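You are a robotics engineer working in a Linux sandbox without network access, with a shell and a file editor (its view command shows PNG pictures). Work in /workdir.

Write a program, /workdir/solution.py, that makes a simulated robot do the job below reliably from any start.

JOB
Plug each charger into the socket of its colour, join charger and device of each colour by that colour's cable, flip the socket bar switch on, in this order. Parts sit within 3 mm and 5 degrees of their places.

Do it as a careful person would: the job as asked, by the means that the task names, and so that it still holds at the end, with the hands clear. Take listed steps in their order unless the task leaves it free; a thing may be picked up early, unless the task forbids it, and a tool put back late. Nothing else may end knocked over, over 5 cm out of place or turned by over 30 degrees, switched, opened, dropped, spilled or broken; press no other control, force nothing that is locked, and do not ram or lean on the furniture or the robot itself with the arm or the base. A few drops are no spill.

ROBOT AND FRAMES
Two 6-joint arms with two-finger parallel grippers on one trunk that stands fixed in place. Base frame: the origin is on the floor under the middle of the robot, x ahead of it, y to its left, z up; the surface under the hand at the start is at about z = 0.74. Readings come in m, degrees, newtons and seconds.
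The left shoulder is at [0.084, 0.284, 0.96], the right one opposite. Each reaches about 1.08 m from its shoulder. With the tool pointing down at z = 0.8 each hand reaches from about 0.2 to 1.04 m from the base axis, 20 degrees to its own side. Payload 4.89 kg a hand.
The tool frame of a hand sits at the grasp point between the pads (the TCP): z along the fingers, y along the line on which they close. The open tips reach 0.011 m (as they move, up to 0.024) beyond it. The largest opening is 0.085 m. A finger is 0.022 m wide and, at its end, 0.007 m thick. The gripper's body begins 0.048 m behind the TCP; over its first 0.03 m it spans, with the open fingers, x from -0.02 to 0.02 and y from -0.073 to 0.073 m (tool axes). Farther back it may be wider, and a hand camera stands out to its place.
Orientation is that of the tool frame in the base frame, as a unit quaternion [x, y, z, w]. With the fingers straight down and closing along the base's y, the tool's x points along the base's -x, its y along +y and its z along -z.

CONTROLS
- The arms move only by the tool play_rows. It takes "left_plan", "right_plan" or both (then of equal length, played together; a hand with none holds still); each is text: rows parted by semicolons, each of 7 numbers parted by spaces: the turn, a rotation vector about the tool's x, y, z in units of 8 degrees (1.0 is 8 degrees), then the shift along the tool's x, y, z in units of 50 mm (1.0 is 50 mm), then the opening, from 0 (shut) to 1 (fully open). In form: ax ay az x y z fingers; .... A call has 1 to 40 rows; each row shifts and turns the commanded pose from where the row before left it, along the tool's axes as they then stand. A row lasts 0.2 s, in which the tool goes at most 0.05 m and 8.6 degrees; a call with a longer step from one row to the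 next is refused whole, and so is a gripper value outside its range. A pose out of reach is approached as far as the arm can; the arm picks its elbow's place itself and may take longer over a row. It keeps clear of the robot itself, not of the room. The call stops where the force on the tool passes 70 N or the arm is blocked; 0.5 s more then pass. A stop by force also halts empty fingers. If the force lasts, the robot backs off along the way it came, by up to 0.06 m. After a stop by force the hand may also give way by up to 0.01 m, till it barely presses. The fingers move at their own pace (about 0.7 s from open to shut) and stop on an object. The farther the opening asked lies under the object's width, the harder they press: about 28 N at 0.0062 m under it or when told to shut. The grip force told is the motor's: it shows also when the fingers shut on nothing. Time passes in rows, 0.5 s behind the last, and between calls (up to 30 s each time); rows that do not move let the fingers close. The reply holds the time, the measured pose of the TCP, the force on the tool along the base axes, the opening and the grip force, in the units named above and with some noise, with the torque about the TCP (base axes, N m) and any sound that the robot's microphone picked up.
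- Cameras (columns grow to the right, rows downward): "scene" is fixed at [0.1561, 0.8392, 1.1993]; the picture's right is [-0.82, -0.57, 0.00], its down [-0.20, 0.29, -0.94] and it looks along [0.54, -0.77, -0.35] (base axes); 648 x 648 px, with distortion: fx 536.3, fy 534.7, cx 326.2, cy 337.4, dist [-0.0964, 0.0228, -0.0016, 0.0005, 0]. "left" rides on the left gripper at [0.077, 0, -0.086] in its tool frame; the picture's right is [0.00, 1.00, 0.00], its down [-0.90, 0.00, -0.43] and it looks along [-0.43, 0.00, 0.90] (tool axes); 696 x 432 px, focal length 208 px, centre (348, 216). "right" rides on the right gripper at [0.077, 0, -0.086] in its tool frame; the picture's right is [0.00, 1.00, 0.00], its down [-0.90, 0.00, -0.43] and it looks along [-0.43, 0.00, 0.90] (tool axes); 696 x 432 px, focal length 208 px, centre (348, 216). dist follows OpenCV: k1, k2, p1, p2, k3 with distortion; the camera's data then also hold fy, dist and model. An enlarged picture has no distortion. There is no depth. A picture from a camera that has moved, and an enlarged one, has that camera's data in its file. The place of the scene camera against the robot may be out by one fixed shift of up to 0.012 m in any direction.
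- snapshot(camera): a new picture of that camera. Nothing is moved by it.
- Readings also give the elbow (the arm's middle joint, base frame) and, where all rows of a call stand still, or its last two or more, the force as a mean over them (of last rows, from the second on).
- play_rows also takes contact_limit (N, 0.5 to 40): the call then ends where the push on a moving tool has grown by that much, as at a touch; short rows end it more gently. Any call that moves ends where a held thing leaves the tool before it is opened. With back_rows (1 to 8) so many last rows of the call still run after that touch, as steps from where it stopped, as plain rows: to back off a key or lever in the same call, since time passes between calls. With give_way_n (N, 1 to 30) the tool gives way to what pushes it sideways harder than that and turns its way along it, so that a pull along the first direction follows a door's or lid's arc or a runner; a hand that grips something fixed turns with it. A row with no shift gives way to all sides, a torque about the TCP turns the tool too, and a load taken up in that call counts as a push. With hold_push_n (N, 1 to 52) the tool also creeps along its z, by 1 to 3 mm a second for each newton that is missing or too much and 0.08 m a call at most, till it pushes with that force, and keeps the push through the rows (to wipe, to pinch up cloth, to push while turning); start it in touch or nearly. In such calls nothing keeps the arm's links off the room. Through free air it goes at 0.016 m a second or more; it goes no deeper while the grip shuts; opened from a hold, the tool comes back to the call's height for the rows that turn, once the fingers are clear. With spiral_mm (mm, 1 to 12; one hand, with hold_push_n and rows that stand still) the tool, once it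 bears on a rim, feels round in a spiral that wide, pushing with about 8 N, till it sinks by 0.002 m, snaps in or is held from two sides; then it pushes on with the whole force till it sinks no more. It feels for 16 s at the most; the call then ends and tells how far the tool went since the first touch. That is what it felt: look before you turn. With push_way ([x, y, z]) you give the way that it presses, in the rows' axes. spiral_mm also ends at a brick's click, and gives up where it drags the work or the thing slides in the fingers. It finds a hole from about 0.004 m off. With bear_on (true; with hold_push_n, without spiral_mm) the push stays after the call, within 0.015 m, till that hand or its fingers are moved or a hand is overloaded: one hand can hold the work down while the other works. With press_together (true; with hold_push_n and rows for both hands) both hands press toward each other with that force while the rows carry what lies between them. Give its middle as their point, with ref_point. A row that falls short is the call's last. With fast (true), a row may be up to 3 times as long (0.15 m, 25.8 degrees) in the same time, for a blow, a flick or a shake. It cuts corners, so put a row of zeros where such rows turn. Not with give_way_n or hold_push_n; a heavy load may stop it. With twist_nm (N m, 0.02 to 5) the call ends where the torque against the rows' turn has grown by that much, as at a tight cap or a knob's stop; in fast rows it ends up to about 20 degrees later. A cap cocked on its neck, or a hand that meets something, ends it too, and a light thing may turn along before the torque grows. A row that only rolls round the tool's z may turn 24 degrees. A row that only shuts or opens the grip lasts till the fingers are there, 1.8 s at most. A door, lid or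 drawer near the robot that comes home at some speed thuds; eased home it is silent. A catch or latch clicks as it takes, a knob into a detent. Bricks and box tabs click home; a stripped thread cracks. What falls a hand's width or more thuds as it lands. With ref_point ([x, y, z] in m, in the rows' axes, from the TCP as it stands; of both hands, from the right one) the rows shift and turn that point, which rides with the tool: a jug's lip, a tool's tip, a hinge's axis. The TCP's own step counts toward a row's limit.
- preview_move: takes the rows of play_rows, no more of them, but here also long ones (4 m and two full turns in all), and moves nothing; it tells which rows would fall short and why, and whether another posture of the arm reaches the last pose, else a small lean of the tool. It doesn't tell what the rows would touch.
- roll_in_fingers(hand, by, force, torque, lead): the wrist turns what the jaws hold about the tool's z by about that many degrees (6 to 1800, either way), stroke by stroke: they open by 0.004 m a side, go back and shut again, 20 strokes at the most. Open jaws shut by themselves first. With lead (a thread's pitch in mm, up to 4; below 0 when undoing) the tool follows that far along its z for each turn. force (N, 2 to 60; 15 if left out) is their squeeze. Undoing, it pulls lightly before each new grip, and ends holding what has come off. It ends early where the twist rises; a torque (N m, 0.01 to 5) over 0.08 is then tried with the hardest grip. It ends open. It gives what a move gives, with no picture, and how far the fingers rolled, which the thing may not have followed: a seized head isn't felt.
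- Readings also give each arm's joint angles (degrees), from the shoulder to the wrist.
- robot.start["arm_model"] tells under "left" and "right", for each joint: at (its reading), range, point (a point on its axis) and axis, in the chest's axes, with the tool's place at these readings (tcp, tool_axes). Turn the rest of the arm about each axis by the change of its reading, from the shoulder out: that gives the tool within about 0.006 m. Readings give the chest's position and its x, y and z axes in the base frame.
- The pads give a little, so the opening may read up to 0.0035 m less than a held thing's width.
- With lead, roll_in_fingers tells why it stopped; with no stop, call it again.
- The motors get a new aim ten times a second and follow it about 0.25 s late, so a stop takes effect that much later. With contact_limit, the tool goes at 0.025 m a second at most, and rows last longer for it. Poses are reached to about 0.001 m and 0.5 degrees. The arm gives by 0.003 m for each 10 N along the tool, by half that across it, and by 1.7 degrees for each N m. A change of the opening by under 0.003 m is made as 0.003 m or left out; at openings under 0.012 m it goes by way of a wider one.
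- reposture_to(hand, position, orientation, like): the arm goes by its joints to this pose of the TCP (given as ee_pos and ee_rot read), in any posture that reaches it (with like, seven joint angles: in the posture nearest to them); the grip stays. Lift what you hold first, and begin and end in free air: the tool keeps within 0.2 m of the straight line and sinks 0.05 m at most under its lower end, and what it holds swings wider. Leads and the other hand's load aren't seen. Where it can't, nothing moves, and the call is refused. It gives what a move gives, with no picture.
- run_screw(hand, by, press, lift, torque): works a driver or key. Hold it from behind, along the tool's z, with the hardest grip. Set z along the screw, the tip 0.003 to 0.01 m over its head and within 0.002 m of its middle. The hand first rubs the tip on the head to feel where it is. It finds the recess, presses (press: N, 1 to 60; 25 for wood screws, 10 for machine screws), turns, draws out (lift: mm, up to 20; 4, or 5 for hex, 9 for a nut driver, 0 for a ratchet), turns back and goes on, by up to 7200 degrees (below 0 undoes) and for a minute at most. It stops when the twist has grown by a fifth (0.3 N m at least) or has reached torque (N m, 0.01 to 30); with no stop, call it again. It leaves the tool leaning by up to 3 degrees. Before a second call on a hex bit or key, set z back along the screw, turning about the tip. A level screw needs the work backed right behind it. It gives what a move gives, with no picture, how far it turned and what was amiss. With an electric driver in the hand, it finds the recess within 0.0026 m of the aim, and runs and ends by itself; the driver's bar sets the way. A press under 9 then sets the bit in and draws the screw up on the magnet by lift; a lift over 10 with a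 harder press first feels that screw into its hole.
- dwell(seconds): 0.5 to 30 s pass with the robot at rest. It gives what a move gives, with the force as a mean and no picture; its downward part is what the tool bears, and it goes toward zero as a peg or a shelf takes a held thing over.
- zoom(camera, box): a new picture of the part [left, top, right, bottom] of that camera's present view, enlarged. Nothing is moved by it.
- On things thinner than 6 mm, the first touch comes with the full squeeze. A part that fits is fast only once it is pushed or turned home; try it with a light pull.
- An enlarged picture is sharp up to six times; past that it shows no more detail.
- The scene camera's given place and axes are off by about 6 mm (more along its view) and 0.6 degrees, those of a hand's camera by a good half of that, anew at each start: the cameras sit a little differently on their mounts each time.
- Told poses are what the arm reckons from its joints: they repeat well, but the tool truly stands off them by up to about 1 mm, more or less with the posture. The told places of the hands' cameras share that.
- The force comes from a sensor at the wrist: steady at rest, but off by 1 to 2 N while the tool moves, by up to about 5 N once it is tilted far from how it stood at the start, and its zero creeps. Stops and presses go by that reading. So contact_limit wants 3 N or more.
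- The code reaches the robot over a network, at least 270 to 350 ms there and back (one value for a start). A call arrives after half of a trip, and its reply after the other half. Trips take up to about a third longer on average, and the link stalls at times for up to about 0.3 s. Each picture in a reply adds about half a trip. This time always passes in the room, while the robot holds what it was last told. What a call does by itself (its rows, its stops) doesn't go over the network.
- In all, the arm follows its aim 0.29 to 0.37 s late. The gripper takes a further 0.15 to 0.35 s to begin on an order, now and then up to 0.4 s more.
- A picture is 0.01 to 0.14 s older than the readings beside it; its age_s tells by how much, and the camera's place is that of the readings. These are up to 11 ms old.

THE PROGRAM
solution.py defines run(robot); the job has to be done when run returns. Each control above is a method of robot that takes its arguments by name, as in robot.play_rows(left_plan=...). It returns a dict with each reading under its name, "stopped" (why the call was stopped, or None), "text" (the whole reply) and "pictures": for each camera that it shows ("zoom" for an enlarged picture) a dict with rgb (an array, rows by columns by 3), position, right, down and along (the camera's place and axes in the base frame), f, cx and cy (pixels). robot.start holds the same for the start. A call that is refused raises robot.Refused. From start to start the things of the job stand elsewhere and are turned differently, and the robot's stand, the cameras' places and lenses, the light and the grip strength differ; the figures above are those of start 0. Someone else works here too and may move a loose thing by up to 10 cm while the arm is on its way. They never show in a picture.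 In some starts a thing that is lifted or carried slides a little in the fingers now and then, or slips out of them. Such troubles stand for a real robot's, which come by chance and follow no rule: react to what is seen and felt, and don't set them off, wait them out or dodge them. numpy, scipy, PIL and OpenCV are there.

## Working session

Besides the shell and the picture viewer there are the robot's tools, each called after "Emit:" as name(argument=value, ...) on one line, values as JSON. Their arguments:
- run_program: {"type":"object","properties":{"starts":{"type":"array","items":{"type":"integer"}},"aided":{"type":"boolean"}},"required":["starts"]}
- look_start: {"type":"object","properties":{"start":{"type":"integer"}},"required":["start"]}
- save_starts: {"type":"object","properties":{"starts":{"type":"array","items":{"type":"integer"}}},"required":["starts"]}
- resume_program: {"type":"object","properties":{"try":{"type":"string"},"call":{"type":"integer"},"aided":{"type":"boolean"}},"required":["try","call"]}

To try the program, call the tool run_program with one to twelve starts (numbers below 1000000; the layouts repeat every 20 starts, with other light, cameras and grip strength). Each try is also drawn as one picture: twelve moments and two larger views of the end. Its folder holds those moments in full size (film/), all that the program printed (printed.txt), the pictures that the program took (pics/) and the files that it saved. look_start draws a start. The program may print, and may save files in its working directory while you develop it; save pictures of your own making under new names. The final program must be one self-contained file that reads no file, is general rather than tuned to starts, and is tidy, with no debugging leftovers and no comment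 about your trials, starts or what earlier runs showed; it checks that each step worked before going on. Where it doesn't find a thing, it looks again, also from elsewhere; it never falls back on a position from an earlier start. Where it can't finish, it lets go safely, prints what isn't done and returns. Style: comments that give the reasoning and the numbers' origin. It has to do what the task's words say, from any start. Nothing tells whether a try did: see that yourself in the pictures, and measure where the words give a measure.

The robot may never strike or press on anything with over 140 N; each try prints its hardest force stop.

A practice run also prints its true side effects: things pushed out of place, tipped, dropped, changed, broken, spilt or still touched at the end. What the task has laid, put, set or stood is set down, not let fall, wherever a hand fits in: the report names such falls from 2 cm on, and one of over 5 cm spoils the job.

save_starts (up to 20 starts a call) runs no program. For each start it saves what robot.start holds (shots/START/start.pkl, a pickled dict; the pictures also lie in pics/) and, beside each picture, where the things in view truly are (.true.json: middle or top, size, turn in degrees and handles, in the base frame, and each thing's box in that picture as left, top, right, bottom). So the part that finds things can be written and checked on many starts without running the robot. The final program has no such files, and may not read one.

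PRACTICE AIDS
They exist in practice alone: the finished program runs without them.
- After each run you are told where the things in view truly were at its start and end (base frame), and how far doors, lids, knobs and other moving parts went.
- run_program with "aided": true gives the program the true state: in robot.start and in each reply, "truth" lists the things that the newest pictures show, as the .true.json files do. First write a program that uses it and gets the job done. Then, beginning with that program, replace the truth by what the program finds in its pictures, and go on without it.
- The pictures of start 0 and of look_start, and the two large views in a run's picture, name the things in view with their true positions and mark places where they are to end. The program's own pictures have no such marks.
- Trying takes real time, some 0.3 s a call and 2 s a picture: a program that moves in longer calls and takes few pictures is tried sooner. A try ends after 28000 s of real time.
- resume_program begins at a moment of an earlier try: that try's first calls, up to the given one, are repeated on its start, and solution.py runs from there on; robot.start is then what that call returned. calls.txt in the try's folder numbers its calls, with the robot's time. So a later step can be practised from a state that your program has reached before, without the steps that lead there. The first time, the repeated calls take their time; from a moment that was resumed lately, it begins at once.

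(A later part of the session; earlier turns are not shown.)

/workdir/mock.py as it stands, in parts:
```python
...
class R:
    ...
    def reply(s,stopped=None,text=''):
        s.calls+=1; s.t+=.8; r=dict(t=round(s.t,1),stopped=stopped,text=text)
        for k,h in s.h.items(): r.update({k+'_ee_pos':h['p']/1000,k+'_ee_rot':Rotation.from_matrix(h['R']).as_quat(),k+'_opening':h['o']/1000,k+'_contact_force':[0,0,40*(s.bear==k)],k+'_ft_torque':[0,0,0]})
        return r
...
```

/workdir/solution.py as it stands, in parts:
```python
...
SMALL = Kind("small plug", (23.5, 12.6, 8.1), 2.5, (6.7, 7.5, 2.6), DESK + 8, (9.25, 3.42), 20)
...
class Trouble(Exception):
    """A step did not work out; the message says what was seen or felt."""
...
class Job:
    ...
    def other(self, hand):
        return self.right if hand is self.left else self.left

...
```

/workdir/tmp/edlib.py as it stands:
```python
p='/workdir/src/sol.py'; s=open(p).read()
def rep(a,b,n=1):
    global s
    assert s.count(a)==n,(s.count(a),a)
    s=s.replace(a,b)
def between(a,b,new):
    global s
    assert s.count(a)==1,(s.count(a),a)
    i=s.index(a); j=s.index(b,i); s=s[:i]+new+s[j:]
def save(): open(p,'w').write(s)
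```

```bash
cd /workdir && sed -n 480,960p src/sol.py
```

```text
        return view.sample(mask, view.pixel(placed(rear, way))).sum()

    def prongs_ahead(way):
        # Two thin lines 12.5 mm apart, light or dark. In doubt they are taken to face the bar.
        ahead = grid((2, 14, 0), 0.5) + np.c_[[length / 2 + 12] * 4, [0] * 4, [-3, 0, 3, 6]][:, None]
        shade = view.sample(view.layer("dark"), view.pixel(placed(ahead, way))).reshape(4, 9, -1).mean(1)
        left, right = shade[:, :-10] - shade[:, 5:-5], shade[:, 10:] - shade[:, 5:-5]
        line = np.maximum(np.minimum(left, right), np.minimum(-left, -right))
        return np.minimum(line[:, :-25], line[:, 25:]).max() + 1.5 * np.cos(np.radians(way[3]))

    # Cables are 4 mm thick and letters 9 mm high; seen at a slant, a thing's sides add to its size.
    for pose, long, short in patches(view, mask, kind.level, 9 if plug else 15, 1 if plug else 11):
        if not (0.75 * length < long < 1.2 * length + 1.3 * height
                and 0.7 * width < short < 1.2 * width + 1.3 * height
                and view.shows(pose[:3] + corners([long / 2 + 6, long / 2 + 6, 0]))):
            continue
        if plug:
            # The outline tells its kind and its line, the cable which way along that it points.
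            ways = [max((level(pose, wrapped(pose[3] + turn + end)) for end in (0, 180)), key=cable_behind)
                    for turn in (0, 90)]
            pose, support, seen = max(((*fit([view], shape(colour, other), way, leeway, 4), other)
                                       for other in PLUGS for way in ways), key=lambda trial: trial[1])
            if seen is kind:
                found.append((pose, support))
        else:
            # A charger lies in its tray, or 21.5 mm lower on the desk.
            sight = np.r_[(pose[:3] - view.eye) / (view.eye[2] - pose[2]), 0, 0, 0]
            pose, support = max((fit([view], shape(colour, kind), pose + lower * sight, leeway, 8)
                                 for lower in ((0, 21.5) if kind is CHARGER else (0,))),
                                key=lambda pair: pair[1])
            ways = [level(pose, wrapped(pose[3] + turn)) for turn in (0, 180)]
            if DEBUG_FIND: print("   thing", colour, pose, long, short, round(support, 2), [round(prongs_ahead(w)) for w in ways])  #D
            found.append((max(ways, key=prongs_ahead), support))
    return [pose for pose, support in sorted(found, key=lambda pair: -pair[1]) if support > 0.45]


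# ---------------------------------------------------------------- how a camera sits

def match_features(views, target):
    """Pixels of the same spots in all views (NaN where unseen), matched on plans of the desk."""
    scale, half = 0.45, np.array([110, 170])
    corner, size = target[:2] - half, tuple(int(n) for n in 2 * half / scale)
    sift = cv2.SIFT_create(3000, contrastThreshold=0.004)
    features = []
    for view in views:
        grey = cv2.cvtColor(view.picture["rgb"], cv2.COLOR_RGB2GRAY)
        plan = view.plan(grey, target[2], corner, size, scale)
        shown = cv2.erode(view.plan(np.full_like(grey, 255), target[2], corner, size, scale), disc(21))
        keys = list({key.pt: key for key in sift.detect(plan, shown)}.values())
        for key in keys:
            key.angle = 0                 # all plans lie the same way round
        keys, descriptors = sift.compute(plan, keys)
        if len(keys) < 20:
            raise Trouble("too little detail in the pictures to calibrate a camera")
        places = (np.array([key.pt for key in keys]) - 0.25) * scale + corner
        features.append((np.c_[places, np.full(len(keys), target[2])], descriptors))
    first, first_descriptors = features[0]
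    tracks = np.full((len(first), len(views), 2), np.nan)
    tracks[:, 0] = views[0].pixel(first)
    for index in range(1, len(views)):
        places, descriptors = features[index]
        near = (np.linalg.norm(first[:, None] - places, axis=2) < 25).astype(np.uint8)
        for pair in cv2.BFMatcher().knnMatch(first_descriptors, descriptors, k=2, mask=near):
            if len(pair) == 2 and pair[0].distance < 0.75 * pair[1].distance:
                tracks[pair[0].queryIdx, index] = views[index].pixel(places[pair[0].trainIdx])
    return tracks[(~np.isnan(tracks[..., 0])).sum(1) >= 2]


def solve_mount(pictures, offset, target):
    """The camera's shift (mm) and turn (mrad) on its mount that make the rays of each spot meet.

    The unknowns are in units of their usual spread: 3 mm and 5 mrad for the mount, and for each
    picture 0.12 mm, by which the arm's reading of its place wavers."""
    def mount(unknowns):
        return unknowns[:6] * [3, 3, 3, 5, 5, 5]

    def views_with(unknowns):
        return [View(picture, offset + 0.12 * waver, mount(unknowns), None)
                for picture, waver in zip(pictures, unknowns[6:].reshape(-1, 3))]

    def misses(unknowns, tracks):
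        views, seen, pixels = views_with(unknowns), ~np.isnan(tracks[..., 0]), np.nan_to_num(tracks)
        rays = np.stack([view.ray(pixels[:, i]) for i, view in enumerate(views)], 1)
        rays /= np.linalg.norm(rays, axis=2, keepdims=True)
        across = (np.eye(3) - rays[..., None] * rays[..., None, :]) * seen[..., None, None]
        pull = np.einsum("tvij,vj->ti", across, [view.eye for view in views])
        spots = np.linalg.solve(across.sum(1) + 1e-9 * np.eye(3), pull[..., None])[..., 0]
        return (np.stack([view.pixel(spots) for view in views], 1) - pixels) * seen[..., None], spots

    unknowns = np.zeros(6 + 3 * len(pictures))
    tracks = match_features(views_with(unknowns), target)
    # False matches are shed in rounds, as the pixels allowed shrink to the pictures' noise.
    for noise, allowed in ((4, 25), (2, 8), (1, 3), (0.5, 1.5), (0.4, 1.2)):
        off, spots = misses(unknowns, tracks)
        good = tracks[(abs(off).max((1, 2)) < allowed) & (abs(spots[:, 2] - target[2]) < 60)]
        if len(good) < 30:
            raise Trouble("too few spots agree to calibrate a camera")
        unknowns = least_squares(lambda trial: np.r_[softened(misses(trial, good)[0] / noise), trial],
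                                 unknowns, method="lm", xtol=1e-3, ftol=1e-4).x
    print("   mount", mount(unknowns), offset, (~np.isnan(good[..., 0])).sum(0))  #D
    return mount(unknowns)


# ---------------------------------------------------------------- a hand

class Hand:
    """One arm with its fingers and camera. Rows are steps, so it keeps the pose last aimed at."""

    def __init__(self, robot, side):
        self.robot, self.side, self.sign = robot, side, 1 if side == "left" else -1
        self.base = 1000 * (np.array(robot.start["chest position"])
                            + robot.start["arm_model"][side]["point"][0])
        self.read(robot.start)
        self.resync()
        self.asked = OPEN                 # the opening that the next rows ask for
        self.grip = None                  # a held thing's (axes, middle) in the tool frame
        self.width = 0.0                  # and the opening with which it was taken
        self.snapped = False              # whether it has been heard to snap home
        self.mount, self.offsets, self.cast = np.zeros(6), [], None
        self.parked, self.way_back = False, []

    def read(self, reply):
        self.reply = reply
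        self.place = 1000 * np.array(reply[self.side + "_ee_pos"])
        self.axes = Rotation.from_quat(reply[self.side + "_ee_rot"]).as_matrix()
        self.opening = 1000 * reply[self.side + "_opening"]
        self.force = np.array(reply[self.side + "_contact_force"])
        self.torque = np.array(reply[self.side + "_ft_torque"])

    def resync(self, lead=0.0):
        """Take the aim from the readings; under load it leads them by what the arm gives."""
        self.aim, self.samples = (self.place + lead, self.axes), 1

    # The arm's links, from its model: 425 and 392 mm, which span 795 mm with the elbow still well
    # bent; the wrist adds 100 mm, stands 133 mm to the side and lies 242 mm behind the TCP.

    def beyond_reach(self, place, axes=DOWN):
        wrist = place - 242 * axes[:, 2] - self.base
        return np.hypot(wrist[..., 0], wrist[..., 1]) - 100 - np.sqrt(795 ** 2 - wrist[..., 2] ** 2)

    def facing(self, place):
        """The yaw at which the last joint is in the middle of its 350 degrees."""
        x, y = place[:2] - self.base[:2]
        return np.degrees(np.arctan2(y, x) + self.sign * np.arcsin(133 / max(np.hypot(x, y), 200)))

    def can_turn(self, place, yaw):
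        return abs(wrapped(yaw - self.facing(place))) < 165

    def can_take(self, pose):
        """Whether it gets at a thing, rolled as that lies, and well clear of the parked other hand."""
        return (self.beyond_reach(pose[:3] + 25 * Z, tool(pose[3], 0, slant(pose)[1])) < -5
                and self.can_turn(pose, pose[3]) and distance(pose, PARKED * [1, -self.sign, 1]) > 200)

    def rows(self, way, step):
        rows, (place, axes) = [], self.aim
        for goal, goal_axes in way:
            ends = []
            for p, a in ((place, axes), (goal, goal_axes)):
                yaw, pitch, roll = angles(a @ DOWN)
                ends.append(np.r_[p, self.facing(p) + wrapped(yaw - self.facing(p)), pitch, roll])
            change = ends[1] - ends[0]
            count = max(np.linalg.norm(change[:3]) / step, np.linalg.norm(change[3:]) / 7.5, 1)
            for pose in np.linspace(*ends, int(np.ceil(count)) + 1)[1:]:
                turn = Rotation.from_matrix(axes.T @ tool(*pose[3:])).as_rotvec(degrees=True)
                rows.append([*turn / 8, *axes.T @ (pose[:3] - place) / 50])
                place, axes = pose[:3], tool(*pose[3:])
        return rows

    def play(self, rows, **options):
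        for first in range(0, len(rows), 40):
            plan = "; ".join(" ".join(f"{value:.5f}" for value in [*row, self.asked / OPEN])
                             for row in rows[first:first + 40])
            try:
                self.read(self.robot.play_rows(**{self.side + "_plan": plan}, **options))
            except self.robot.Refused as refusal:
                self.resync()
                raise Trouble(f"the {self.side} arm refused a move ({refusal})") from refusal
            self.parked = False
            self.snapped |= "snap" in self.reply["text"]
            self.note(options)  #D
            if self.reply["stopped"]:
                break
        if self.grip and self.opening < self.width - 4:
            self.grip = None
            self.resync()
            raise Trouble("it slipped out of the fingers")

    def note(self, options):  #D
        extra = [l[:170] for l in self.reply["text"].split("\n") if not l.startswith(("left_", "right_", "chest", "t:", "left joints", "right joints", "stops so far"))]  #D
        o = "left" if self.side == "right" else "right"  #D
        if "hold_push_n" in options and abs(self.reply[o + "_contact_force"][2]) > 6: extra.append("holder %s %s" % (np.array(self.reply[o + "_contact_force"]), 1000 * np.array(self.reply[o + "_ee_pos"])))  #D
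        if options or extra: print("  ", self.side[0], "t", self.reply["t"], self.place, angles(self.axes @ DOWN), "F", self.force, "o %.1f" % self.opening, {k: v for k, v in options.items() if k != "push_way"}, extra)  #D
#D
    def go(self, *way, step=45, still=1, free=True):
        """Move through (place, axes) poses; free says that the hand is to end in free air."""
        self.play(self.rows(way, step) + [[0] * 6] * still)
        self.aim = way[-1]
        miss = self.place - self.aim[0]
        if self.reply["stopped"] or np.linalg.norm(miss) > 40:
            self.resync()
            raise Trouble(f"the {self.side} hand did not get where it was sent")
        if free and np.linalg.norm(miss) > 2:
            print("   missed", self.side, self.aim[0], miss)  #D
            self.resync()
        elif free:
            # Poses are reached to some 0.4 mm; the mean of the misses is the error of the aim kept.
            self.samples = min(self.samples + 1, 6)
            turn = Rotation.from_matrix(self.axes @ self.aim[1].T).as_rotvec() / self.samples
            self.aim = (self.aim[0] + miss / self.samples,
                        Rotation.from_rotvec(turn).as_matrix() @ self.aim[1])

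    def travel(self, place, axes):
        """Take the empty hand over everything to a pose, or as near to it as the arm reaches."""
        outward = np.r_[place[:2] - self.base[:2], 0]
        place = place - max(self.beyond_reach(place, axes), 0) * outward / np.linalg.norm(outward)
        way = [(place, axes)]
        if distance(place, self.aim[0]) > 70:
            if place[2] < CLEAR:
                way.insert(0, (np.r_[place[:2], CLEAR], axes))
            if self.aim[0][2] < CLEAR:
                way.insert(0, (np.r_[self.aim[0][:2], CLEAR], self.aim[1]))
        self.go(*way)

    def park(self):
        """Draw back and up on the arm's own side, out of the other's way."""
        if self.way_back:
            way, self.way_back = self.way_back, []
            self.go(*way)
        if not self.parked:
            self.travel(PARKED * [1, self.sign, 1], DOWN)
            self.parked = True

    def touch(self, near, beyond, axes, force=5):
        """Go briskly to near and slowly on toward beyond; says whether something was met."""
        brisk, self.aim = self.rows([(near, axes)], 5), (near, axes)
        self.play(brisk + self.rows([(beyond, axes)], 1.2), contact_limit=force)
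        self.aim = beyond, axes
        if self.reply["stopped"]:
            self.resync()
        return bool(self.reply["stopped"])

    def press(self, way, force, seconds, **options):
        """Push along a way with a steady force, which builds up by some 25 N a second."""
        self.play([[0] * 6] * round(seconds / 0.2), hold_push_n=force,
                  push_way=[float(value) for value in self.axes.T @ way], **options)
        self.resync(0.0 if self.reply["stopped"] else way * max(-self.force @ way, 0) / STIFFNESS)

    def bearing_side(self):
        """Which fingertip stands on something, by the torque of a press: +1 for the left one."""
        unloaded = self.torque
        self.press(-Z, 10, 1.0)
        print("   torque", 1000 * unloaded, 1000 * self.torque)  #D
        return np.sign(np.cross(Z, self.torque - unloaded) @ self.axes[:, 1])

    def fingers(self, opening):
        self.asked = opening
        self.play([[0] * 6])

    def regard_as_held(self, pose):
        self.grip = self.axes.T @ turned(*pose[3:]), self.axes.T @ (pose[:3] - self.place)

    def held_pose(self):
        return np.r_[self.place + self.axes @ self.grip[1], angles(self.axes @ self.grip[0])]

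    def bringing(self, pose):
        """The tool's (place, axes) that put the held thing at a pose."""
        axes = turned(*pose[3:]) @ self.grip[0].T
        return pose[:3] - axes @ self.grip[1], axes

    def let_go(self):
        """Open by 4 mm a side, too little to meet a neighbour, and rise straight out."""
        self.grip = None
        self.fingers(min(self.opening + 8, OPEN))
        self.go((self.place + 30 * Z, self.axes),
                (np.r_[self.place[:2], max(self.place[2] + 30, CLEAR)], tool(angles(self.axes @ DOWN)[0])))

    def look(self, points=None, box=(0, 0, *PICTURE), tag=""):
        """A picture enlarged to take in these points, six times at most; else of a box."""
        if points is not None:
            seen = (points - self.place - self.axes @ CAMERA) @ self.axes @ CAMERA_AXES - self.mount[:3]
            pixels = FOCAL * seen[:, :2] / seen[:, 2:] + PICTURE / 2
            half = PICTURE / 2 * np.clip((np.ptp(pixels, axis=0) / PICTURE).max(), 1 / 6, 1)
            middle = np.clip((pixels.min(0) + pixels.max(0)) / 2, half, PICTURE - half)
            box = np.rint([*middle - half, *middle + half])
        picture = self.robot.zoom(camera=self.side, box=[int(v) for v in box])["pictures"]["zoom"]
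        # The camera's told place has a small fixed offset from where the arm's readings put it.
        self.offsets.append(1000 * np.array(picture["position"]) - self.place - self.axes @ CAMERA)
        if self.cast is None:
            self.cast = colour_cast(picture["rgb"])
        LOG.append(dict(side=self.side, p=self.place, R=self.axes, pic=picture, tag=tag, offset=self.offset(), mount=self.mount, cast=self.cast, t=self.reply["t"]))  #D
        return View(picture, self.offset(), self.mount, self.cast)

    def offset(self):
        return np.median(self.offsets[:9], 0)

    def overlook(self, x, y, up=340):
        """A picture of the desk around (x, y) from high up, cut off short of the fingers."""
        self.asked = OPEN
        self.travel(np.array([x - up / 4, y, DESK + up]), tool(0, 15))
        return self.look(box=(146, 0, 550, 251), tag="survey")

    def calibrate(self, target):
        """The camera sits some mm off its told place. Looks at one spot, turned about every axis,
        show by how much; one from farther away tells a turn on the mount from a shift."""
        self.asked, pictures = OPEN, []
        sight = np.array([-0.3, 0, 0.954])    # in the tool frame, clear of the fingers
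        for shift, turn in (((0, 0, 0), (0, 0, 0)), ((0, 70, 0), (0, 0, 0)), ((0, 0, 0), (35, 0, 20)),
                            ((-20, 0, 0), (0, 22, 0)), ((0, 0, 0), (-35, 0, -20)),
                            ((-50, -40, 0), (0, 0, 0)), ((-45, 0, 140), (0, 0, 0))):
            axes = tool(*turn)
            self.travel(target + shift - axes @ (250 * sight + CAMERA), axes)
            pictures.append(self.look(target + corners([70, 130, 0]), tag="cal").picture)
        self.mount = solve_mount(pictures, self.offset(), target)


# ---------------------------------------------------------------- the job

class Job:
    """What is known of the desk, and the steps of the work. A thing is a (colour, kind) pair."""

    def __init__(self, robot):
        self.left, self.right = Hand(robot, "left"), Hand(robot, "right")
        self.middles = {}                 # hand: the middle of its half of the things
        self.board = self.rests = self.bar = None
        self.ports = {}                   # thing: the opening that it goes into
        self.loose = {}                   # thing: where it was last seen lying
        self.seated = {}                  # thing: where it sits, plugged in
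        self.failures = Counter()         # thing: how many goes at it have failed
        self.switched_on = False

    def other(self, hand):
        return self.right if hand is self.left else self.left

    def plugger(self, thing):
        """The hand that plugs a thing in. For a device, the other has to get round to the board."""
        if thing[1] is SMALL and self.ports[thing][1] < self.board.pose[1] + self.board.half[1] / 2:
            return self.right
        return self.left

    # Finding things.

    def get_bearings(self):
        for hand in self.left, self.right:
            for x, y in (540, 250), (420, 150), (660, 350):
                hand.travel(np.array([x, hand.sign * y, DESK + 340]), tool(0, 10))
                self.middles[hand] = middle_of_things(hand.look(tag="wide"), hand.sign)
                if self.middles[hand] is not None:
                    break
            else:
                raise Trouble(f"nothing is to be seen on the {hand.side} of the desk")
        print("middles", *self.middles.values())  #D

        def survey(hand, half, turn):
            self.other(hand).park()
            hand.calibrate(np.r_[self.middles[hand] - [40, hand.sign * 30 * turn], BOARD_TOP - 3])
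            half(turn)

        self.retry(partial(survey, self.right, self.survey_board), 4)
        self.retry(partial(survey, self.left, self.survey_bar), 4)

    @staticmethod
    def retry(step, times=3):
        """Do a step until it works; it is told which turn this is, so as to vary its way."""
        for turn in range(times):
            try:
                return step(turn)
            except Trouble as trouble:
                print("   trouble:", trouble)  #D
                if turn == times - 1:
                    raise trouble
        return None

    def overlook(self, hand, turn):
        """A picture of a hand's half of the desk, from another place at each turn."""
        self.other(hand).park()
        ahead, outward = [(0, 0), (70, 110), (-130, -90), (-130, 170)][turn % 4]
        return hand.overlook(*self.middles[hand] + [ahead, hand.sign * outward])

    def survey_board(self, turn):
        view = self.overlook(self.right, turn)
        self.board = find_board(view) or self.board
        devices = {(colour, SMALL): find_device(view, self.board, colour)
                   for colour in COLOURS if self.board and (colour, SMALL) not in self.seated}
        if not self.board or any(pose is None for pose in devices.values()):
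            raise Trouble("the board with the devices is not to be seen")
        self.rests = find_rests(view, self.board)
        if not len(self.rests):
            raise Trouble("the board has no bare place to hold it by")
        self.ports.update(devices)
        print("board", self.board, *devices.values(), len(self.rests))  #D
        self.note_loose(view)

    def survey_bar(self, turn):
        view = self.overlook(self.left, turn)
        sockets = find_sockets(view)
        if not sockets:
            raise Trouble("the four sockets are not to be seen")
        self.ports.update({(colour, CHARGER): pose for colour, pose in sockets.items()})
        self.bar = np.mean(list(sockets.values()), 0)
        self.note_loose(view)
        # The close pictures give the bar's heading to a tenth of a degree.
        things = sorted(((colour, CHARGER) for colour in COLOURS), key=lambda t: self.ports[t][1])
        self.ports.update(in_a_row({thing: self.measure_port(self.left, thing) for thing in things}))
        self.bar = np.mean([self.ports[thing] for thing in things], 0)

    def lying(self, view, thing):
        """Like spot, less the devices, socket frames and rocker, which have the same colours."""
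        fixtures = [Area(shifted(self.board.pose, 40), self.board.half + [30, -10])]
        if self.bar is not None:
            fixtures.append(Area(shifted(self.bar, 95), (100, 220)))
        for glare in False, True:         # sunlit desk passes for glare, so that comes second
            found = [pose for pose in spot(view, *thing, glare)
                     if not any(within(area, pose) for area in fixtures)]
            if found:
                break
        return found

    def note_loose(self, view):
        for thing in THINGS:
            if thing not in self.seated and (found := self.lying(view, thing)):
                self.loose[thing] = found[0]
        print("loose", *[c[0] + k.name[0] + str(np.rint(p[:4]).astype(int)) for (c, k), p in self.loose.items()])  #D

    def seek(self, thing):
        """Look for a thing that is not where it was: round there first, then all over the desk."""
        last = self.loose.pop(thing, None)
        hand = self.left if last is None or last[1] > -60 else self.right
        if last is not None:
            self.other(hand).park()
            self.note_loose(hand.overlook(last[0] - 30, last[1], up=270))
        for turn in range(8):
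            if thing not in self.loose:
                self.note_loose(self.overlook((hand, self.other(hand))[turn % 2], turn // 2))
        if thing not in self.loose:
            raise Trouble(f"the {name(thing)} is not to be seen")

    def locate(self, hand, thing):
        """Measure a loose thing from both sides. Says False if it lies elsewhere than thought."""
        guess, kind = self.loose[thing], thing[1]

        def look_from(pose, side, spread):
            up = 92 if kind in PLUGS else 100     # it then shows above the fingers, at 0.2 mm a pixel
            hand.travel(shifted(pose, 0, side, up)[:3], tool(guess[3]))
            return hand.look(pose[:3] + corners([spread, spread, 0]), tag="lying")

        first = look_from(guess, -30, kind.body[0] + 22)
        found = self.lying(first, thing) or self.lying(hand.look(tag="around"), thing)
        if not found:
            print("   not there", name(thing))  #D
            self.seek(thing)
            return False
        pose = self.loose[thing] = min(found, key=lambda pose: distance(pose, guess))
        if not (first.shows(pose[:3] + corners([tip(kind), tip(kind), 0]))
                and abs(wrapped(pose[3] - guess[3])) < 25 and hand.can_take(pose)):
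            print("   elsewhere", name(thing), pose)  #D
            return False
        # One picture leaves open how high it lies, say on a rim or a cable; the second tells.
        second, parts = look_from(pose, 30, tip(kind) + 12), shape(*thing)
        sight = (pose[:3] - first.eye) / (first.eye[2] - pose[2])
        pose = search([second], parts[:1], [pose], grid([26], 1.0) * sight)
        pose, support = fit([first, second], parts, pose, [5, 5, 3, 5, 3, 3], 3, tag="lying")
        if support < 0.85:                # it may lie aslant
            slants = [pose + [0, 0, 0, 0, *slant] for slant in grid((24, 24), 12.0)]
            slanted = search([first, second], parts, slants, grid((4, 4, 4), 1.0))
            slanted = fit([first, second], parts, slanted, [5, 5, 3, 5, 8, 8], 2, tag="slanted")
            pose, support = slanted if slanted[1] > support + 0.05 else (pose, support)
        if support > 0.5:
            self.loose[thing] = pose
        return support > 0.5 and hand.can_take(pose)

    def measure_port(self, hand, thing):
        """Measure the opening that a thing goes into, from both sides and with empty fingers."""
        colour, kind = thing
        guess = self.ports[thing]
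        doubt = {CHARGER: (9, 8, 5), WIDE: (2, 3, 3), SMALL: (8, 12, 10)}[kind]
        parts, views, hand.asked = port_shape(colour, kind), [], OPEN
        for side in -30, 30:
            place = shifted(guess, -55, side, 60 if kind is CHARGER else 45)[:3]
            hand.travel(place, tool(guess[3]))
            views.append(hand.look(guess[:3] + corners(abs(parts[0].vertices).max(0) + doubt), tag="port"))
        pose = search(views, parts, [guess], grid(doubt, 1.0 if kind is CHARGER else 0.5))
```

```bash
cd /workdir && sed -n 960,1430p src/sol.py
```

```text
        pose = search(views, parts, [guess], grid(doubt, 1.0 if kind is CHARGER else 0.5))
        pose, support = fit(views, parts, pose, [3, 3, 3, 0, 0, 1], 1, tag="port")
        if support < 0.5:
            raise Trouble(f"the opening for the {name(thing)} is not to be seen")
        return level(pose, guess[3])

    # Handling.

    def pick(self, hand, thing, turn, squarely):
        """Grip a thing. Unless it has to sit squarely, a plug may be caught by two opposite edges,
        and then seems up to 2.4 mm wider; wide and small plugs differ by 3.5 mm."""
        pose = np.r_[self.loose[thing][:4], slant(self.loose[thing])]
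        if thing[1] is CHARGER:
            width = self.straddle_charger(hand, thing, turn)
        else:
            # A round plug's roll is hard to see, so at every other go a slight one counts as none.
            pose[5] *= turn % 2 or abs(pose[5]) > 16
            width = self.straddle_plug(hand, thing, turn, pose[5] * squarely)
        hand.fingers(0)
        print("   closed", hand.opening, hand.place, angles(hand.axes @ DOWN))  #D
        if not -1.6 < hand.opening - width < (1.0 if squarely else 2.6):
            raise Trouble(f"the fingers closed to {hand.opening:.1f} mm on the {name(thing)}")
        across = hand.axes[:, 1]          # the pads centre it along this line
        pose[:3] -= across * ((pose[:3] - hand.place) @ across)
        hand.width = width
        hand.regard_as_held(pose)

    def straddle_charger(self, hand, thing, turn):
        """Lower the open fingers round a charger; returns its width between them."""
        pose, (length, width, _) = self.loose[thing], CHARGER.body
        # By its upper two thirds: the fingertips then stay clear of the tray.
        place, yaw, hand.asked = pose[:3] + 13 * Z, pose[3], width + (18, 12)[turn % 2]
        if self.hemmed_in(thing):         # end to end then, with the fingertips 2 mm over the prongs
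            yaw = min(yaw - 90, yaw + 90, key=lambda way: abs(wrapped(way - hand.facing(pose))))
            place, width, hand.asked = pose[:3] + 23 * Z, length, length + 12
        hand.go((place + 32 * Z, tool(yaw)), step=25)
        if hand.touch(place, place, tool(yaw), 8):
            raise Trouble(f"a finger met something beside the {name(thing)}")
        return width

    def straddle_plug(self, hand, thing, turn, roll):
        """The same for a plug, rolled with it where its twisted cable holds it aslant.

        The pads are nearly as long as its body, so they keep 3 mm back from the front. The
        fingertips feel for the floor and stay just over it, to take as much of it as they can."""
        pose, (_, width, height) = self.loose[thing], thing[1].body
        axes, play = tool(pose[3], 0, roll), 5 if roll else (7, 5, 12)[turn % 3]
        up, hand.asked = -axes[:, 2], width + play
        # Rolled, the outer edge of the lower fingertip, which is 7 mm thick, meets the floor early.
        early = (play / 2 + 7) * np.tan(np.radians(abs(roll)))
        place = shifted(pose, -3)[:3] + (FINGERTIP - height / 2 + early) * up

        def over_floor():                 # pictures may put a plug in its tray 3.5 mm too low
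            return (hand.place - place) @ up - np.clip(thing[1].level - pose[2], 0, 3.5)

        hand.go((place + 18 * up, axes), step=20)
        hand.touch(place + 4 * up, place - 3 * up, axes)
        print("   floor at", over_floor())  #D
        # From 6 mm up, a finger is twice as thick, so it meets a rim or a plug 3 mm over the floor.
        # That will do for a grip. Higher up, the fingers close loosely and shove the plug clear.
        for least, most, shove in (1.5, height + 1, 0), (3.6, height - 1, 8), (3.6, height - 1, 8):
            if least < over_floor() < most and not roll:
                above = np.r_[place[:2], hand.place[2] + 0.6]
                aside = -shove * hand.bearing_side() * axes[:, 1] if shove else 0
                place, hand.asked = place + aside, width + 2
                hand.go((above, axes), still=4)
                hand.go((above + aside, axes), step=3)
                hand.touch(above + aside, place - 3 * Z, axes)
                print("   floor at", over_floor(), "aside", aside)  #D
        if over_floor() > 3.6:            # opening as they bear on it, the fingers drag it aside
            hand.press(-Z, 6, 0.8)
            hand.asked += 24
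            hand.press(-Z, 6, 1.2)
            raise Trouble(f"a finger met something beside the {name(thing)}")
        # Reaching below a plug, the fingertips would catch on the board in front of its port.
        rise = (hand.place - place) @ up + (0.3 if roll or over_floor() > 1.5 else 1.2)
        hand.go((place + max(rise, -2 if roll else 0.5) * up, axes))
        return width

    @staticmethod
    def see_held(hand, thing, *also):
        """Measure how a thing sits in the fingers, where it may have slid. Returns the picture,
        which also shows the points given."""
        pose, kind = hand.held_pose(), thing[1]
        parts, play = shape(*thing, held=True), 0.6 * kind.body[2]
        frame = placed([*corners(np.divide(kind.body, 2) + [play, 0, 0]), (tip(kind) + 5) * X], pose)
        view = hand.look(np.vstack([frame, frame - play * Z, *also]), tag="held")
        print("   believed", pose)  #D

        # One picture tells the height by the size alone: a charger's to a mm or two, a plug's
        # not at all. Short of a charger's plain slide, the grasp knows better.
        def best_fit(sinks, pitches):
            poses = [pose + [0, 0, -sink, 0, pitch, 0] for sink in sinks for pitch in pitches]
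            slides = grid((play + 1, 0, 0), play / 16) @ turned(pose[3]).T
            return fit([view], parts, search([view], parts, poses, slides, band=6),
                       [3, 1, 3, 1, 4, 0] if kind is CHARGER else [3, 1, 0, 1, 1.5, 0], 2, tag="held")

        found, support = best_fit([0], [0])
        if support < (0.72 if kind is CHARGER else 0.55):
            slid = best_fit(np.linspace(0, 1.2 * play, 9) if kind is CHARGER else [0], range(-30, 31, 5))
            found, support = slid if slid[1] > support + 0.1 else (found, support)
        if abs(found[2] - pose[2]) < 3:
            found[:3] += (found[:3] - view.eye) * (pose[2] - found[2]) / (found[2] - view.eye[2])
        print("   held", found - pose, "%.2f" % support)  #D
        if support > 0.5:
            hand.regard_as_held(found)
        # To make up for more than 18 degrees, the gripper would lean into the bar or the devices.
        if support <= 0.5 or abs(angles(DOWN @ hand.grip[0])[1]) > 18:
            raise Trouble(f"the {name(thing)} does not sit in the fingers as it should")
        return view

    def tall_things(self, but):
        chargers = [pose for thing, pose in {**self.loose, **self.seated}.items()
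                    if thing[1] is CHARGER and thing != but]
        return [self.board, *(Area(pose, np.divide(CHARGER.body[:2], 2)) for pose in chargers)]

    def carry(self, hand, thing, goal, spare=0):
        """Bring the held thing over a goal: low and round the tall things, else over them."""
        start, kind = hand.held_pose(), thing[1]
        (x0, y0), (x1, y1), back = start[:2], goal[:2], min(start[0], goal[0]) - 80
        for bends in [], [(x0, y1)], [(x1, y0)], [(back, y0), (back, y1)]:
            path, underside = np.array([(x0, y0), *bends, (x1, y1)]), CARRY
            passed = np.linspace(path[:-1], path[1:], 60).reshape(-1, 2)
            if not any(within(area, passed, tip(kind) + 2).any() for area in self.tall_things(thing)):
                break
        else:
            path, underside = path[[0, -1]], TALLEST_DEVICE + 8
        height = max(underside + spare + kind.body[2] / 2, start[2])
        print("   carry", path.ravel(), height)  #D
        way = [np.r_[x0, y0, height, start[3:5], 0], *(level([*p, height], goal[3]) for p in path[1:])]
        hand.go(*map(hand.bringing, way), step=24)

    def lay_down(self, hand, thing, goal, doubt=0):
        """Set the held thing down at a goal, feeling for the surface, and let go. doubt is how
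        much lower than thought it may hang."""
        self.carry(hand, thing, goal, doubt)
        place, axes = hand.bringing(goal)
        hand.touch(place + (4 + doubt) * Z, place - 25 * Z, axes)
        self.loose[thing] = hand.held_pose()
        hand.let_go()

    def clear_place(self, hand, thing):
        """The nearest place with room for a thing and fingers that its plugger reaches as well."""
        taker, pose, port = self.plugger(thing), self.loose[thing], self.ports[thing]
        view = hand.overlook(pose[0] - 60, pose[1] + 60 * taker.sign)
        places = find_clearings(view, tip(thing[1]) + 6)
        places = np.c_[places, np.full(len(places), thing[1].level)]
        good = np.maximum(*(one.beyond_reach(places + 25 * Z) for one in (hand, taker))) < -45
        for area in self.tall_things(thing):
            good &= ~within(area, places, 70)
        if not good.any():
            raise Trouble(f"there is no room to put the {name(thing)} down and take it anew")
        place = places[good][np.linalg.norm(places[good] - pose[:3], axis=1).argmin()]
        # It is laid heading for its port, so that a cable trails behind it.
        return level(place, np.degrees(np.arctan2(port[1] - place[1], port[0] - place[0])))

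    def hemmed_in(self, thing):
        """Whether a charger lacks the 22 mm that a finger needs on each side of it."""
        fingers = placed(grid((14, CHARGER.body[1] / 2 + 22, 0), 2.0), self.loose[thing])
        return thing[1] is CHARGER and any(within(area, fingers).any() for area in self.tall_things(thing))

    def fetch(self, thing, turn):
        """Get a thing into the hand that plugs it in. One that this hand can't take as it needs
        to is first moved to a clear place."""
        plugger = self.plugger(thing)
        for _ in range(7):
            if thing not in self.loose or not (plugger.can_take(self.loose[thing])
                                               or self.other(plugger).can_take(self.loose[thing])):
                self.seek(thing)
            hand = plugger if plugger.can_take(self.loose[thing]) else self.other(plugger)
            if not hand.can_take(self.loose[thing]):
                raise Trouble(f"the {name(thing)} lies out of reach")
            self.other(hand).park()
            direct = hand is plugger and not self.hemmed_in(thing)
            goal = None if direct else self.clear_place(hand, thing)
            hand.asked = thing[1].body[1] + 22
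            if self.locate(hand, thing) and not (direct and self.hemmed_in(thing)):
                self.pick(hand, thing, turn, direct)
                if direct:
                    return
                self.lay_down(hand, thing, goal)
        raise Trouble(f"the {name(thing)} could not be made out")

    def hold_board(self, hand, port):
        """Bear down on bare wood behind the devices: loose, the board slides at a third of the
        push that a plug needs, and held far to one side, it turns. The hand leans in from its own
        side to leave the other room, and leans more where that takes it nearer to the port."""
        wanted, options = shifted(port, 148, hand.sign * 45), []
        for yaw, lean in (108, 38), (119, 48):
            axes = tool(self.board.pose[3] + hand.sign * yaw, -lean)
            places = np.c_[self.rests, np.full(len(self.rests), BOARD_TOP)] - axes @ [-11, 0, FINGERTIP]
            costs = (np.linalg.norm(self.rests - wanted[:2], axis=1) + 1.5 * lean
                     + 10 * np.maximum(hand.beyond_reach(places, axes) + 5, 0))
            options.append((costs.min(), places[costs.argmin()], axes))
        _, place, axes = min(options, key=lambda option: option[0])
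        print("   rest", place)  #D
        way = [(np.array([min(place[0] - 40, 820), hand.sign * 290, DESK + 210]), tool(hand.sign * 60)),
               (place + [0, hand.sign * 50, 90], axes), (place + 14 * Z, axes)]
        hand.asked, hand.way_back = 0, way[::-1]
        hand.go(*way)
        if not hand.touch(place + 5 * Z, place - 7 * Z, axes) or hand.place[2] > place[2] + 6:
            raise Trouble("the fingers did not come to rest on the board")
        # The jolt of a snap adds some 25 N, which has to stay under the 70 N that stop the arms.
        hand.press(-Z, 34, 2.2, bear_on=True)
        if hand.force[2] < 20:
            raise Trouble("the fingers do not bear on the board")

    def take_aim(self, hand, thing):
        """See the held thing and its opening in one picture, which cancels the camera's errors.

        Returns the line of sight, along which one picture tells least."""
        port, opening = self.ports[thing], port_shape(*thing)
        if thing[1] is CHARGER:           # it hides most of its socket
            view = self.see_held(hand, thing)
        else:
            # Picking up a plug beside the board may have pushed that away by a finger's thickness.
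            away = 5 * (thing[1] is SMALL)
            view = self.see_held(hand, thing, placed(opening[0].vertices + (4 + 2 * away) * X, port))
            port = search([view], opening, [shifted(port, away)], grid((3 + away, 3, 0), 0.4))
            port, support = fit([view], opening, port, [2, 2, 0, 0, 0, 0], 0.8, tag="slot")
            if support < 0.4:
                raise Trouble(f"the opening for the {name(thing)} is not where it was")
            self.ports[thing] = port
        return placed(tip(thing[1]) * X, hand.held_pose()) - view.eye

    def insert(self, hand, thing):
        """Push the held thing home. Where it stands on the face instead, that tells how far along
        the line of sight it really is, and the next go is aimed the better for it."""
        kind, stood = thing[1], None
        way, home = turned(self.ports[thing][3])[:, 0], kind.nose[0]

        def before(gap):
            return hand.bringing(shifted(self.ports[thing], -tip(kind) - gap))

        def nose(place, axes):
            return place + axes @ (hand.grip[1] + tip(kind) * hand.grip[0] @ X) - self.ports[thing][:3]

        def depth():
            return nose(hand.place, hand.axes) @ way

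        def tell(what):  #D
            print("   tip", what, nose(hand.place, hand.axes), "%.0f" % (hand.force @ -way), hand.snapped, hand.held_pose()[3:])  #D
#D
        def entered():
            return depth() > max(met + 0.8, home / 5)

        for turn in range(6):
            if kind is SMALL and hand.reply[self.other(hand).side + "_contact_force"][2] < 15:
                raise Trouble("the other hand no longer bears on the board")
            sight = self.take_aim(hand, thing)
            if stood and nose(*stood) @ way < 5:
                print("   face at %.1f" % (nose(*stood) @ way))  #D
                pose = hand.held_pose()
                pose[:3] -= max(nose(*stood) @ way, -5) * sight / (sight @ way)
                hand.regard_as_held(pose)
            hand.go(before(2.5), step=5)
            hand.snapped = False
            hand.touch(before(2.5)[0], *before(-6), 4)
            met = depth()
            tell("t")  #D
            if met > -3:                  # else it has slid in the fingers, and is far off
                hand.press(way, 9, 1.0)
                tell("l")  #D
                # Feeling round drags what a plug goes into, so there it waits for the second go.
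                if not entered() and (turn > 0 or kind is CHARGER):
                    hand.press(way, 9, 0.4, spiral_mm=2 if turn < 3 else 4)
                    tell("s")  #D
                # A device gives a mm or two in its bay, so there only the full push tells.
                if entered() or kind is SMALL:
                    hand.press(way, kind.push, 2.2)
                    tell("p")  #D
                # Deeper than home with no snap, it is sliding in the fingers or shoving the board.
                if (entered() and depth() < (home - 1 if hand.snapped else home + 2.5)
                        and not hand.reply["stopped"]):
                    hand.press(way, 1.3 * kind.push, 1.6)
                    tell("p")  #D
            stood = hand.place, hand.axes
            if hand.snapped:
                # What a plug has dragged off the line by more than a mm is taken back.
                aside = nose(*stood) - depth() * way
                dragged = aside * (1 - 1 / max(np.linalg.norm(aside), 1)) * (kind in PLUGS)
                hand.go((hand.place - dragged, hand.axes), step=3, free=False)
                return
            hand.go(stood, (hand.place - way * (max(depth(), 0) + 3), hand.axes), before(9), step=5)
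        raise Trouble(f"the {name(thing)} does not go in")

    def plug_in(self, thing):
        (colour, kind), turn = thing, self.failures[thing]
        hand, holder = self.plugger(thing), self.other(self.plugger(thing))
        print("=====", name(thing), turn, hand.side, "t", max(hand.reply["t"], holder.reply["t"]))  #D
        if kind is SMALL and turn > 0:    # the board may have moved; if it is hidden, the port tells
            with suppress(Trouble):
                self.retry(self.survey_board, 2)
        holder.park()
        if kind in PLUGS:
            self.ports[thing] = self.measure_port(hand, thing)
        self.fetch(thing, turn)
        # It comes in straight from far enough to clear the neighbours in their sockets.
        port = self.ports[thing]
        self.carry(hand, thing, shifted(port, -tip(kind) - (65 if kind is CHARGER else 35)))
        self.see_held(hand, thing)
        above, axes = hand.bringing(shifted(port, -tip(kind) - 20, 0, hand.held_pose()[2] - port[2]))
        low = hand.bringing(shifted(port, -tip(kind) - 20, 0, 2))[0]
        hand.go((above, axes), step=12)
        if kind is CHARGER and hand.touch(low, low, axes, 8):
            raise Trouble(f"something lies in front of the {colour} socket")
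        hand.go((low, axes), hand.bringing(shifted(port, -tip(kind) - 9)), step=12)
        if kind is SMALL:
            self.hold_board(holder, port)
        self.insert(hand, thing)
        self.seated[thing] = hand.held_pose()
        del self.loose[thing]
        if kind is CHARGER:
            self.ports[colour, WIDE] = shifted(self.ports[thing], -CHARGER.body[0])
        hand.let_go()
        holder.park()

    def put_back(self, hand, thing):
        """A charger goes back where it lay. A plug goes back only a little, clear of the other
        plugs: pushed far, its cable loops and rolls it over."""
        goal, kind, held = self.loose.pop(thing), thing[1], hand.held_pose()
        if kind in PLUGS:
            goals = [shifted(held, -50, side, kind.level - held[2]) for side in (0, 45, -45)]
            goal = max(goals, key=lambda goal: min([45, *(distance(goal, p) for p in self.loose.values())]))
        self.lay_down(hand, thing, level(goal, goal[3]), doubt=kind.body[2])

    def recover(self, thing):
        """After a failed go: leave the board, put back what is still held, lift the hands clear."""
        for hand in sorted((self.left, self.right), key=lambda hand: not hand.way_back):
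            with suppress(Trouble):
                if hand.way_back:
                    hand.park()
                elif hand.grip:
                    self.put_back(hand, thing)
            with suppress(Trouble):
                if hand.grip or hand.place[2] < CLEAR - 30:
                    hand.let_go()

    def next_thing(self):
        """Chargers first, the nearest to the bar leading. Then the plugs, sparing at first those
        whose cable would come to lie over another cable's plug, and a cable's small end before its
        wide. What has failed twice waits for the others, which may be in its way."""
        def rank(thing):
            (colour, kind), pose = thing, self.loose.get(thing, np.zeros(2))
            if kind is CHARGER:
                return 0, self.failures[thing] // 2, -pose[0]
            if thing not in self.ports:
                return (2,)
            lane = Area(shifted(self.ports[thing], -100), (100, 60))
            covers = any(within(lane, lying) for other, lying in self.loose.items() if other[0] != colour)
            return (1, self.failures[thing] // 2, covers,
                    kind is WIDE and (colour, SMALL) not in self.seated, kind is WIDE,
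                    distance(pose, self.ports[thing]))

        return min((thing for thing in THINGS if thing not in self.seated), key=rank)

    def inspect(self):
        """See from above that each part is still in its place; those that are not are done anew."""
        for hand, kinds in (self.right, [SMALL]), (self.left, [CHARGER, WIDE]):
            self.other(hand).park()
            things = [thing for thing in self.seated if thing[1] in kinds]
            x, y = np.mean([self.seated[thing][:2] for thing in things], 0)
            view = hand.overlook(x - 40, y, up=240)
            for colour, kind in things:
                # Its top is looked for up to 9 mm off, as the board creeps a little with each push.
                top = grid((0.35 * kind.body[0], 0.3 * kind.body[1], 0), 1.5) + kind.body[2] / 2 * Z
                places = placed(top, self.seated[colour, kind]) + grid((9, 9, 0), 1.5)[:, None]
                shown = view.sample(view.mask(colour, glare=True), view.pixel(places)).mean(1).max()
                print("   inspect", colour, kind.name, "%.2f" % shown)  #D
                if shown < 0.6:
                    del self.seated[colour, kind]
                    self.failures[colour, kind] += 1

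    def see_rocker(self, guess):
        views, hand = [], self.left
        hand.asked = OPEN
        for side in -30, 30:
            hand.travel(shifted(guess, -20, side, 62)[:3], tool(guess[3], 10))
            views.append(hand.look(guess[:3] + corners([42, 35, 0]), tag="rocker"))
        found = spot(views[0], "red", ROCKER) or spot(views[0], "red", ROCKER, glare=True)
        if not found:
            raise Trouble("the switch is not to be seen")
        pose, parts = level(found[0], guess[3]), shape("red", ROCKER)
        sight = (pose[:3] - views[0].eye) / (views[0].eye[2] - pose[2])
        pose = search(views, parts, [pose + [0, 0, 0, 0, pitch, 0] for pitch in (-6, 0, 6)],
                      (grid([8], 0.5) * sight + grid((3, 0, 0), 0.5)[:, None]).reshape(-1, 3))
        pose, support = fit(views, parts, pose, [3, 3, 3, 2, 8, 0], 1.5, tag="rocker")
        if support < 0.5:
            raise Trouble("the switch could not be made out")
        return pose

    def switch_on(self, turn):
        """The rocker sits on top of the bar's middle. Its far end is marked ON, and stands
        6 degrees up while it is off."""
        hand = self.left
        self.right.park()
        rocker = self.see_rocker(np.r_[shifted(self.bar, 24 + 10 * (turn % 2))[:2], ROCKER.level,
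                                       self.bar[3:]])
        if rocker[4] > -2:
            # Leaning forward, the fingers reach farther and press with their near edge alone.
            axes = tool(rocker[3], 20)
            place = placed([13, 0, ROCKER.body[2] / 2], rocker) - axes @ [11, 0, FINGERTIP]
            hand.asked = 0
            hand.go((place + 25 * Z, axes), still=3)
            hand.touch(place + 4 * Z, place - 12 * Z, axes, 10 + 6 * turn)
            hand.go((place + 30 * Z, axes))
            rocker = self.see_rocker(level(rocker, rocker[3]))
        if rocker[4] > -2:
            raise Trouble("the switch did not go over")
        self.switched_on = True

    def dump(self):  #D
        t = max(self.left.reply["t"], self.right.reply["t"])  #D
        k = lambda d: {(c, kind.name): v for (c, kind), v in d.items()}  #D
        hands = [dict(mount=h.mount, offsets=h.offsets, cast=h.cast, parked=h.parked, asked=h.asked) for h in (self.left, self.right)]  #D
        pickle.dump(dict(hands=hands, middles=[self.middles[h] for h in (self.left, self.right)], board=tuple(self.board), rests=self.rests, bar=self.bar, ports=k(self.ports), loose=k(self.loose), seated=k(self.seated)), open("state_%.1f.pkl" % t, "wb"))  #D
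#D
    def load(self, path):  #D
        d = pickle.load(open(path, "rb"))  #D
        kinds = {k.name: k for k in (CHARGER, WIDE, SMALL)}  #D
        k = lambda d: {(c, kinds[n]): v for (c, n), v in d.items()}  #D
        for h, v, m in zip((self.left, self.right), d["hands"], d["middles"]): h.__dict__.update(v); self.middles[h] = m  #D
        self.board, self.rests, self.bar, self.ports, self.loose, self.seated = Area(*d["board"]), d["rests"], d["bar"], k(d["ports"]), k(d["loose"]), k(d["seated"])  #D
#D
    def work(self):
        t = self.left.reply["t"]  #D
        if t > 0: self.load(RESUME or sorted(glob.glob("/workdir/runs/*/state_%.1f.pkl" % t))[-1]); self.get_bearings = lambda: None  #D
        self.get_bearings()
        while len(self.seated) < len(THINGS):
            self.dump()  #D
            if len(self.seated) >= STOP_AFTER: return  #D
            if self.next_thing()[1] is CHARGER:   # it or its neighbours may have been moved
                self.note_loose(self.overlook(self.left, 0))
            thing = self.next_thing()
            try:
                self.plug_in(thing)
            except Trouble as trouble:
                print("   trouble:", trouble)  #D
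                self.recover(thing)
                self.failures[thing] += 1
                if self.failures[thing] >= 7:
                    raise
            if len(self.seated) == len(THINGS):
                self.inspect()
        self.dump()  #D
        self.retry(self.switch_on)


THINGS = [(colour, kind) for kind in (CHARGER, WIDE, SMALL) for colour in COLOURS]


def name(thing):
    return f"{thing[0]} {thing[1].name}"


def run(robot):
    job = Job(robot)
    try:
        job.work()
    except (Trouble, robot.Refused) as trouble:
        undone = [name(thing) for thing in THINGS if thing not in job.seated]
        print(f"Stopped: {trouble}. Not done: {', '.join(undone + ['switch'])}.")
    finally:  #D
        pickle.dump(LOG, open("log.pkl", "wb"))  #D
    for hand in job.left, job.right:
        with suppress(Trouble):
            hand.park()
    print("END", job.switched_on, len(job.seated), max(job.left.reply["t"], job.right.reply["t"]), dict((name(k), v) for k, v in job.failures.items()), "\n" + "." * 2330)  #D
```

```bash
cd /workdir/tmp && cat > ed43.py <<'EOF'
from edlib import *
rep('''            if kind is SMALL and hand.reply[self.other(hand).side + "_contact_force"][2] < 15:
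                raise Trouble("the other hand no longer bears on the board")
''','''            # A stop by force ends the other hand's press, too.
            if kind is SMALL and stood and hand.reply[self.other(hand).side + "_contact_force"][2] < 15:
                raise Trouble("the other hand no longer bears on the board")
''')
save()
EOF
python3 ed43.py && cd .. && python3 build.py debug && (python3 mock.py 0 0 | grep -v "^\.\.\." | tail -3; python3 mock.py 100 -50 | grep -v "^\.\.\." | tail -3); grep -n "STOP_AFTER =" solution.py; cat build.py
```

```text
   inspect yellow wide plug 1.00
END True 12 617.6 {} 
276
   inspect yellow wide plug 1.00
END True 12 695.2 {} 
302
23:RESUME, STOP_AFTER = None, 99  #D
"""build.py debug [RESUME] [STOP_AFTER] | final"""
import re,sys
s=open('/workdir/src/sol.py').read()
if sys.argv[1]=='debug':
    if len(sys.argv)>2: s=s.replace('RESUME, STOP_AFTER = None, 99','RESUME, STOP_AFTER = %r, %s'%(None if sys.argv[2]=='-' else sys.argv[2],sys.argv[3] if len(sys.argv)>3 else 99))
else:
    s=''.join(l for l in s.splitlines(True) if not l.rstrip().endswith('#D'))
    s=re.sub(r',\s*tag=("[^"]*"|None)','',s); s=re.sub(r'\(tag="[^"]*"\)','()',s)
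    assert 'tag' not in s and 'pickle' not in s
open(sys.argv[-1] if sys.argv[-1].endswith('.py') and len(sys.argv)>2 else '/workdir/solution.py','w').write(s)
compile(s,'solution.py','exec')
```

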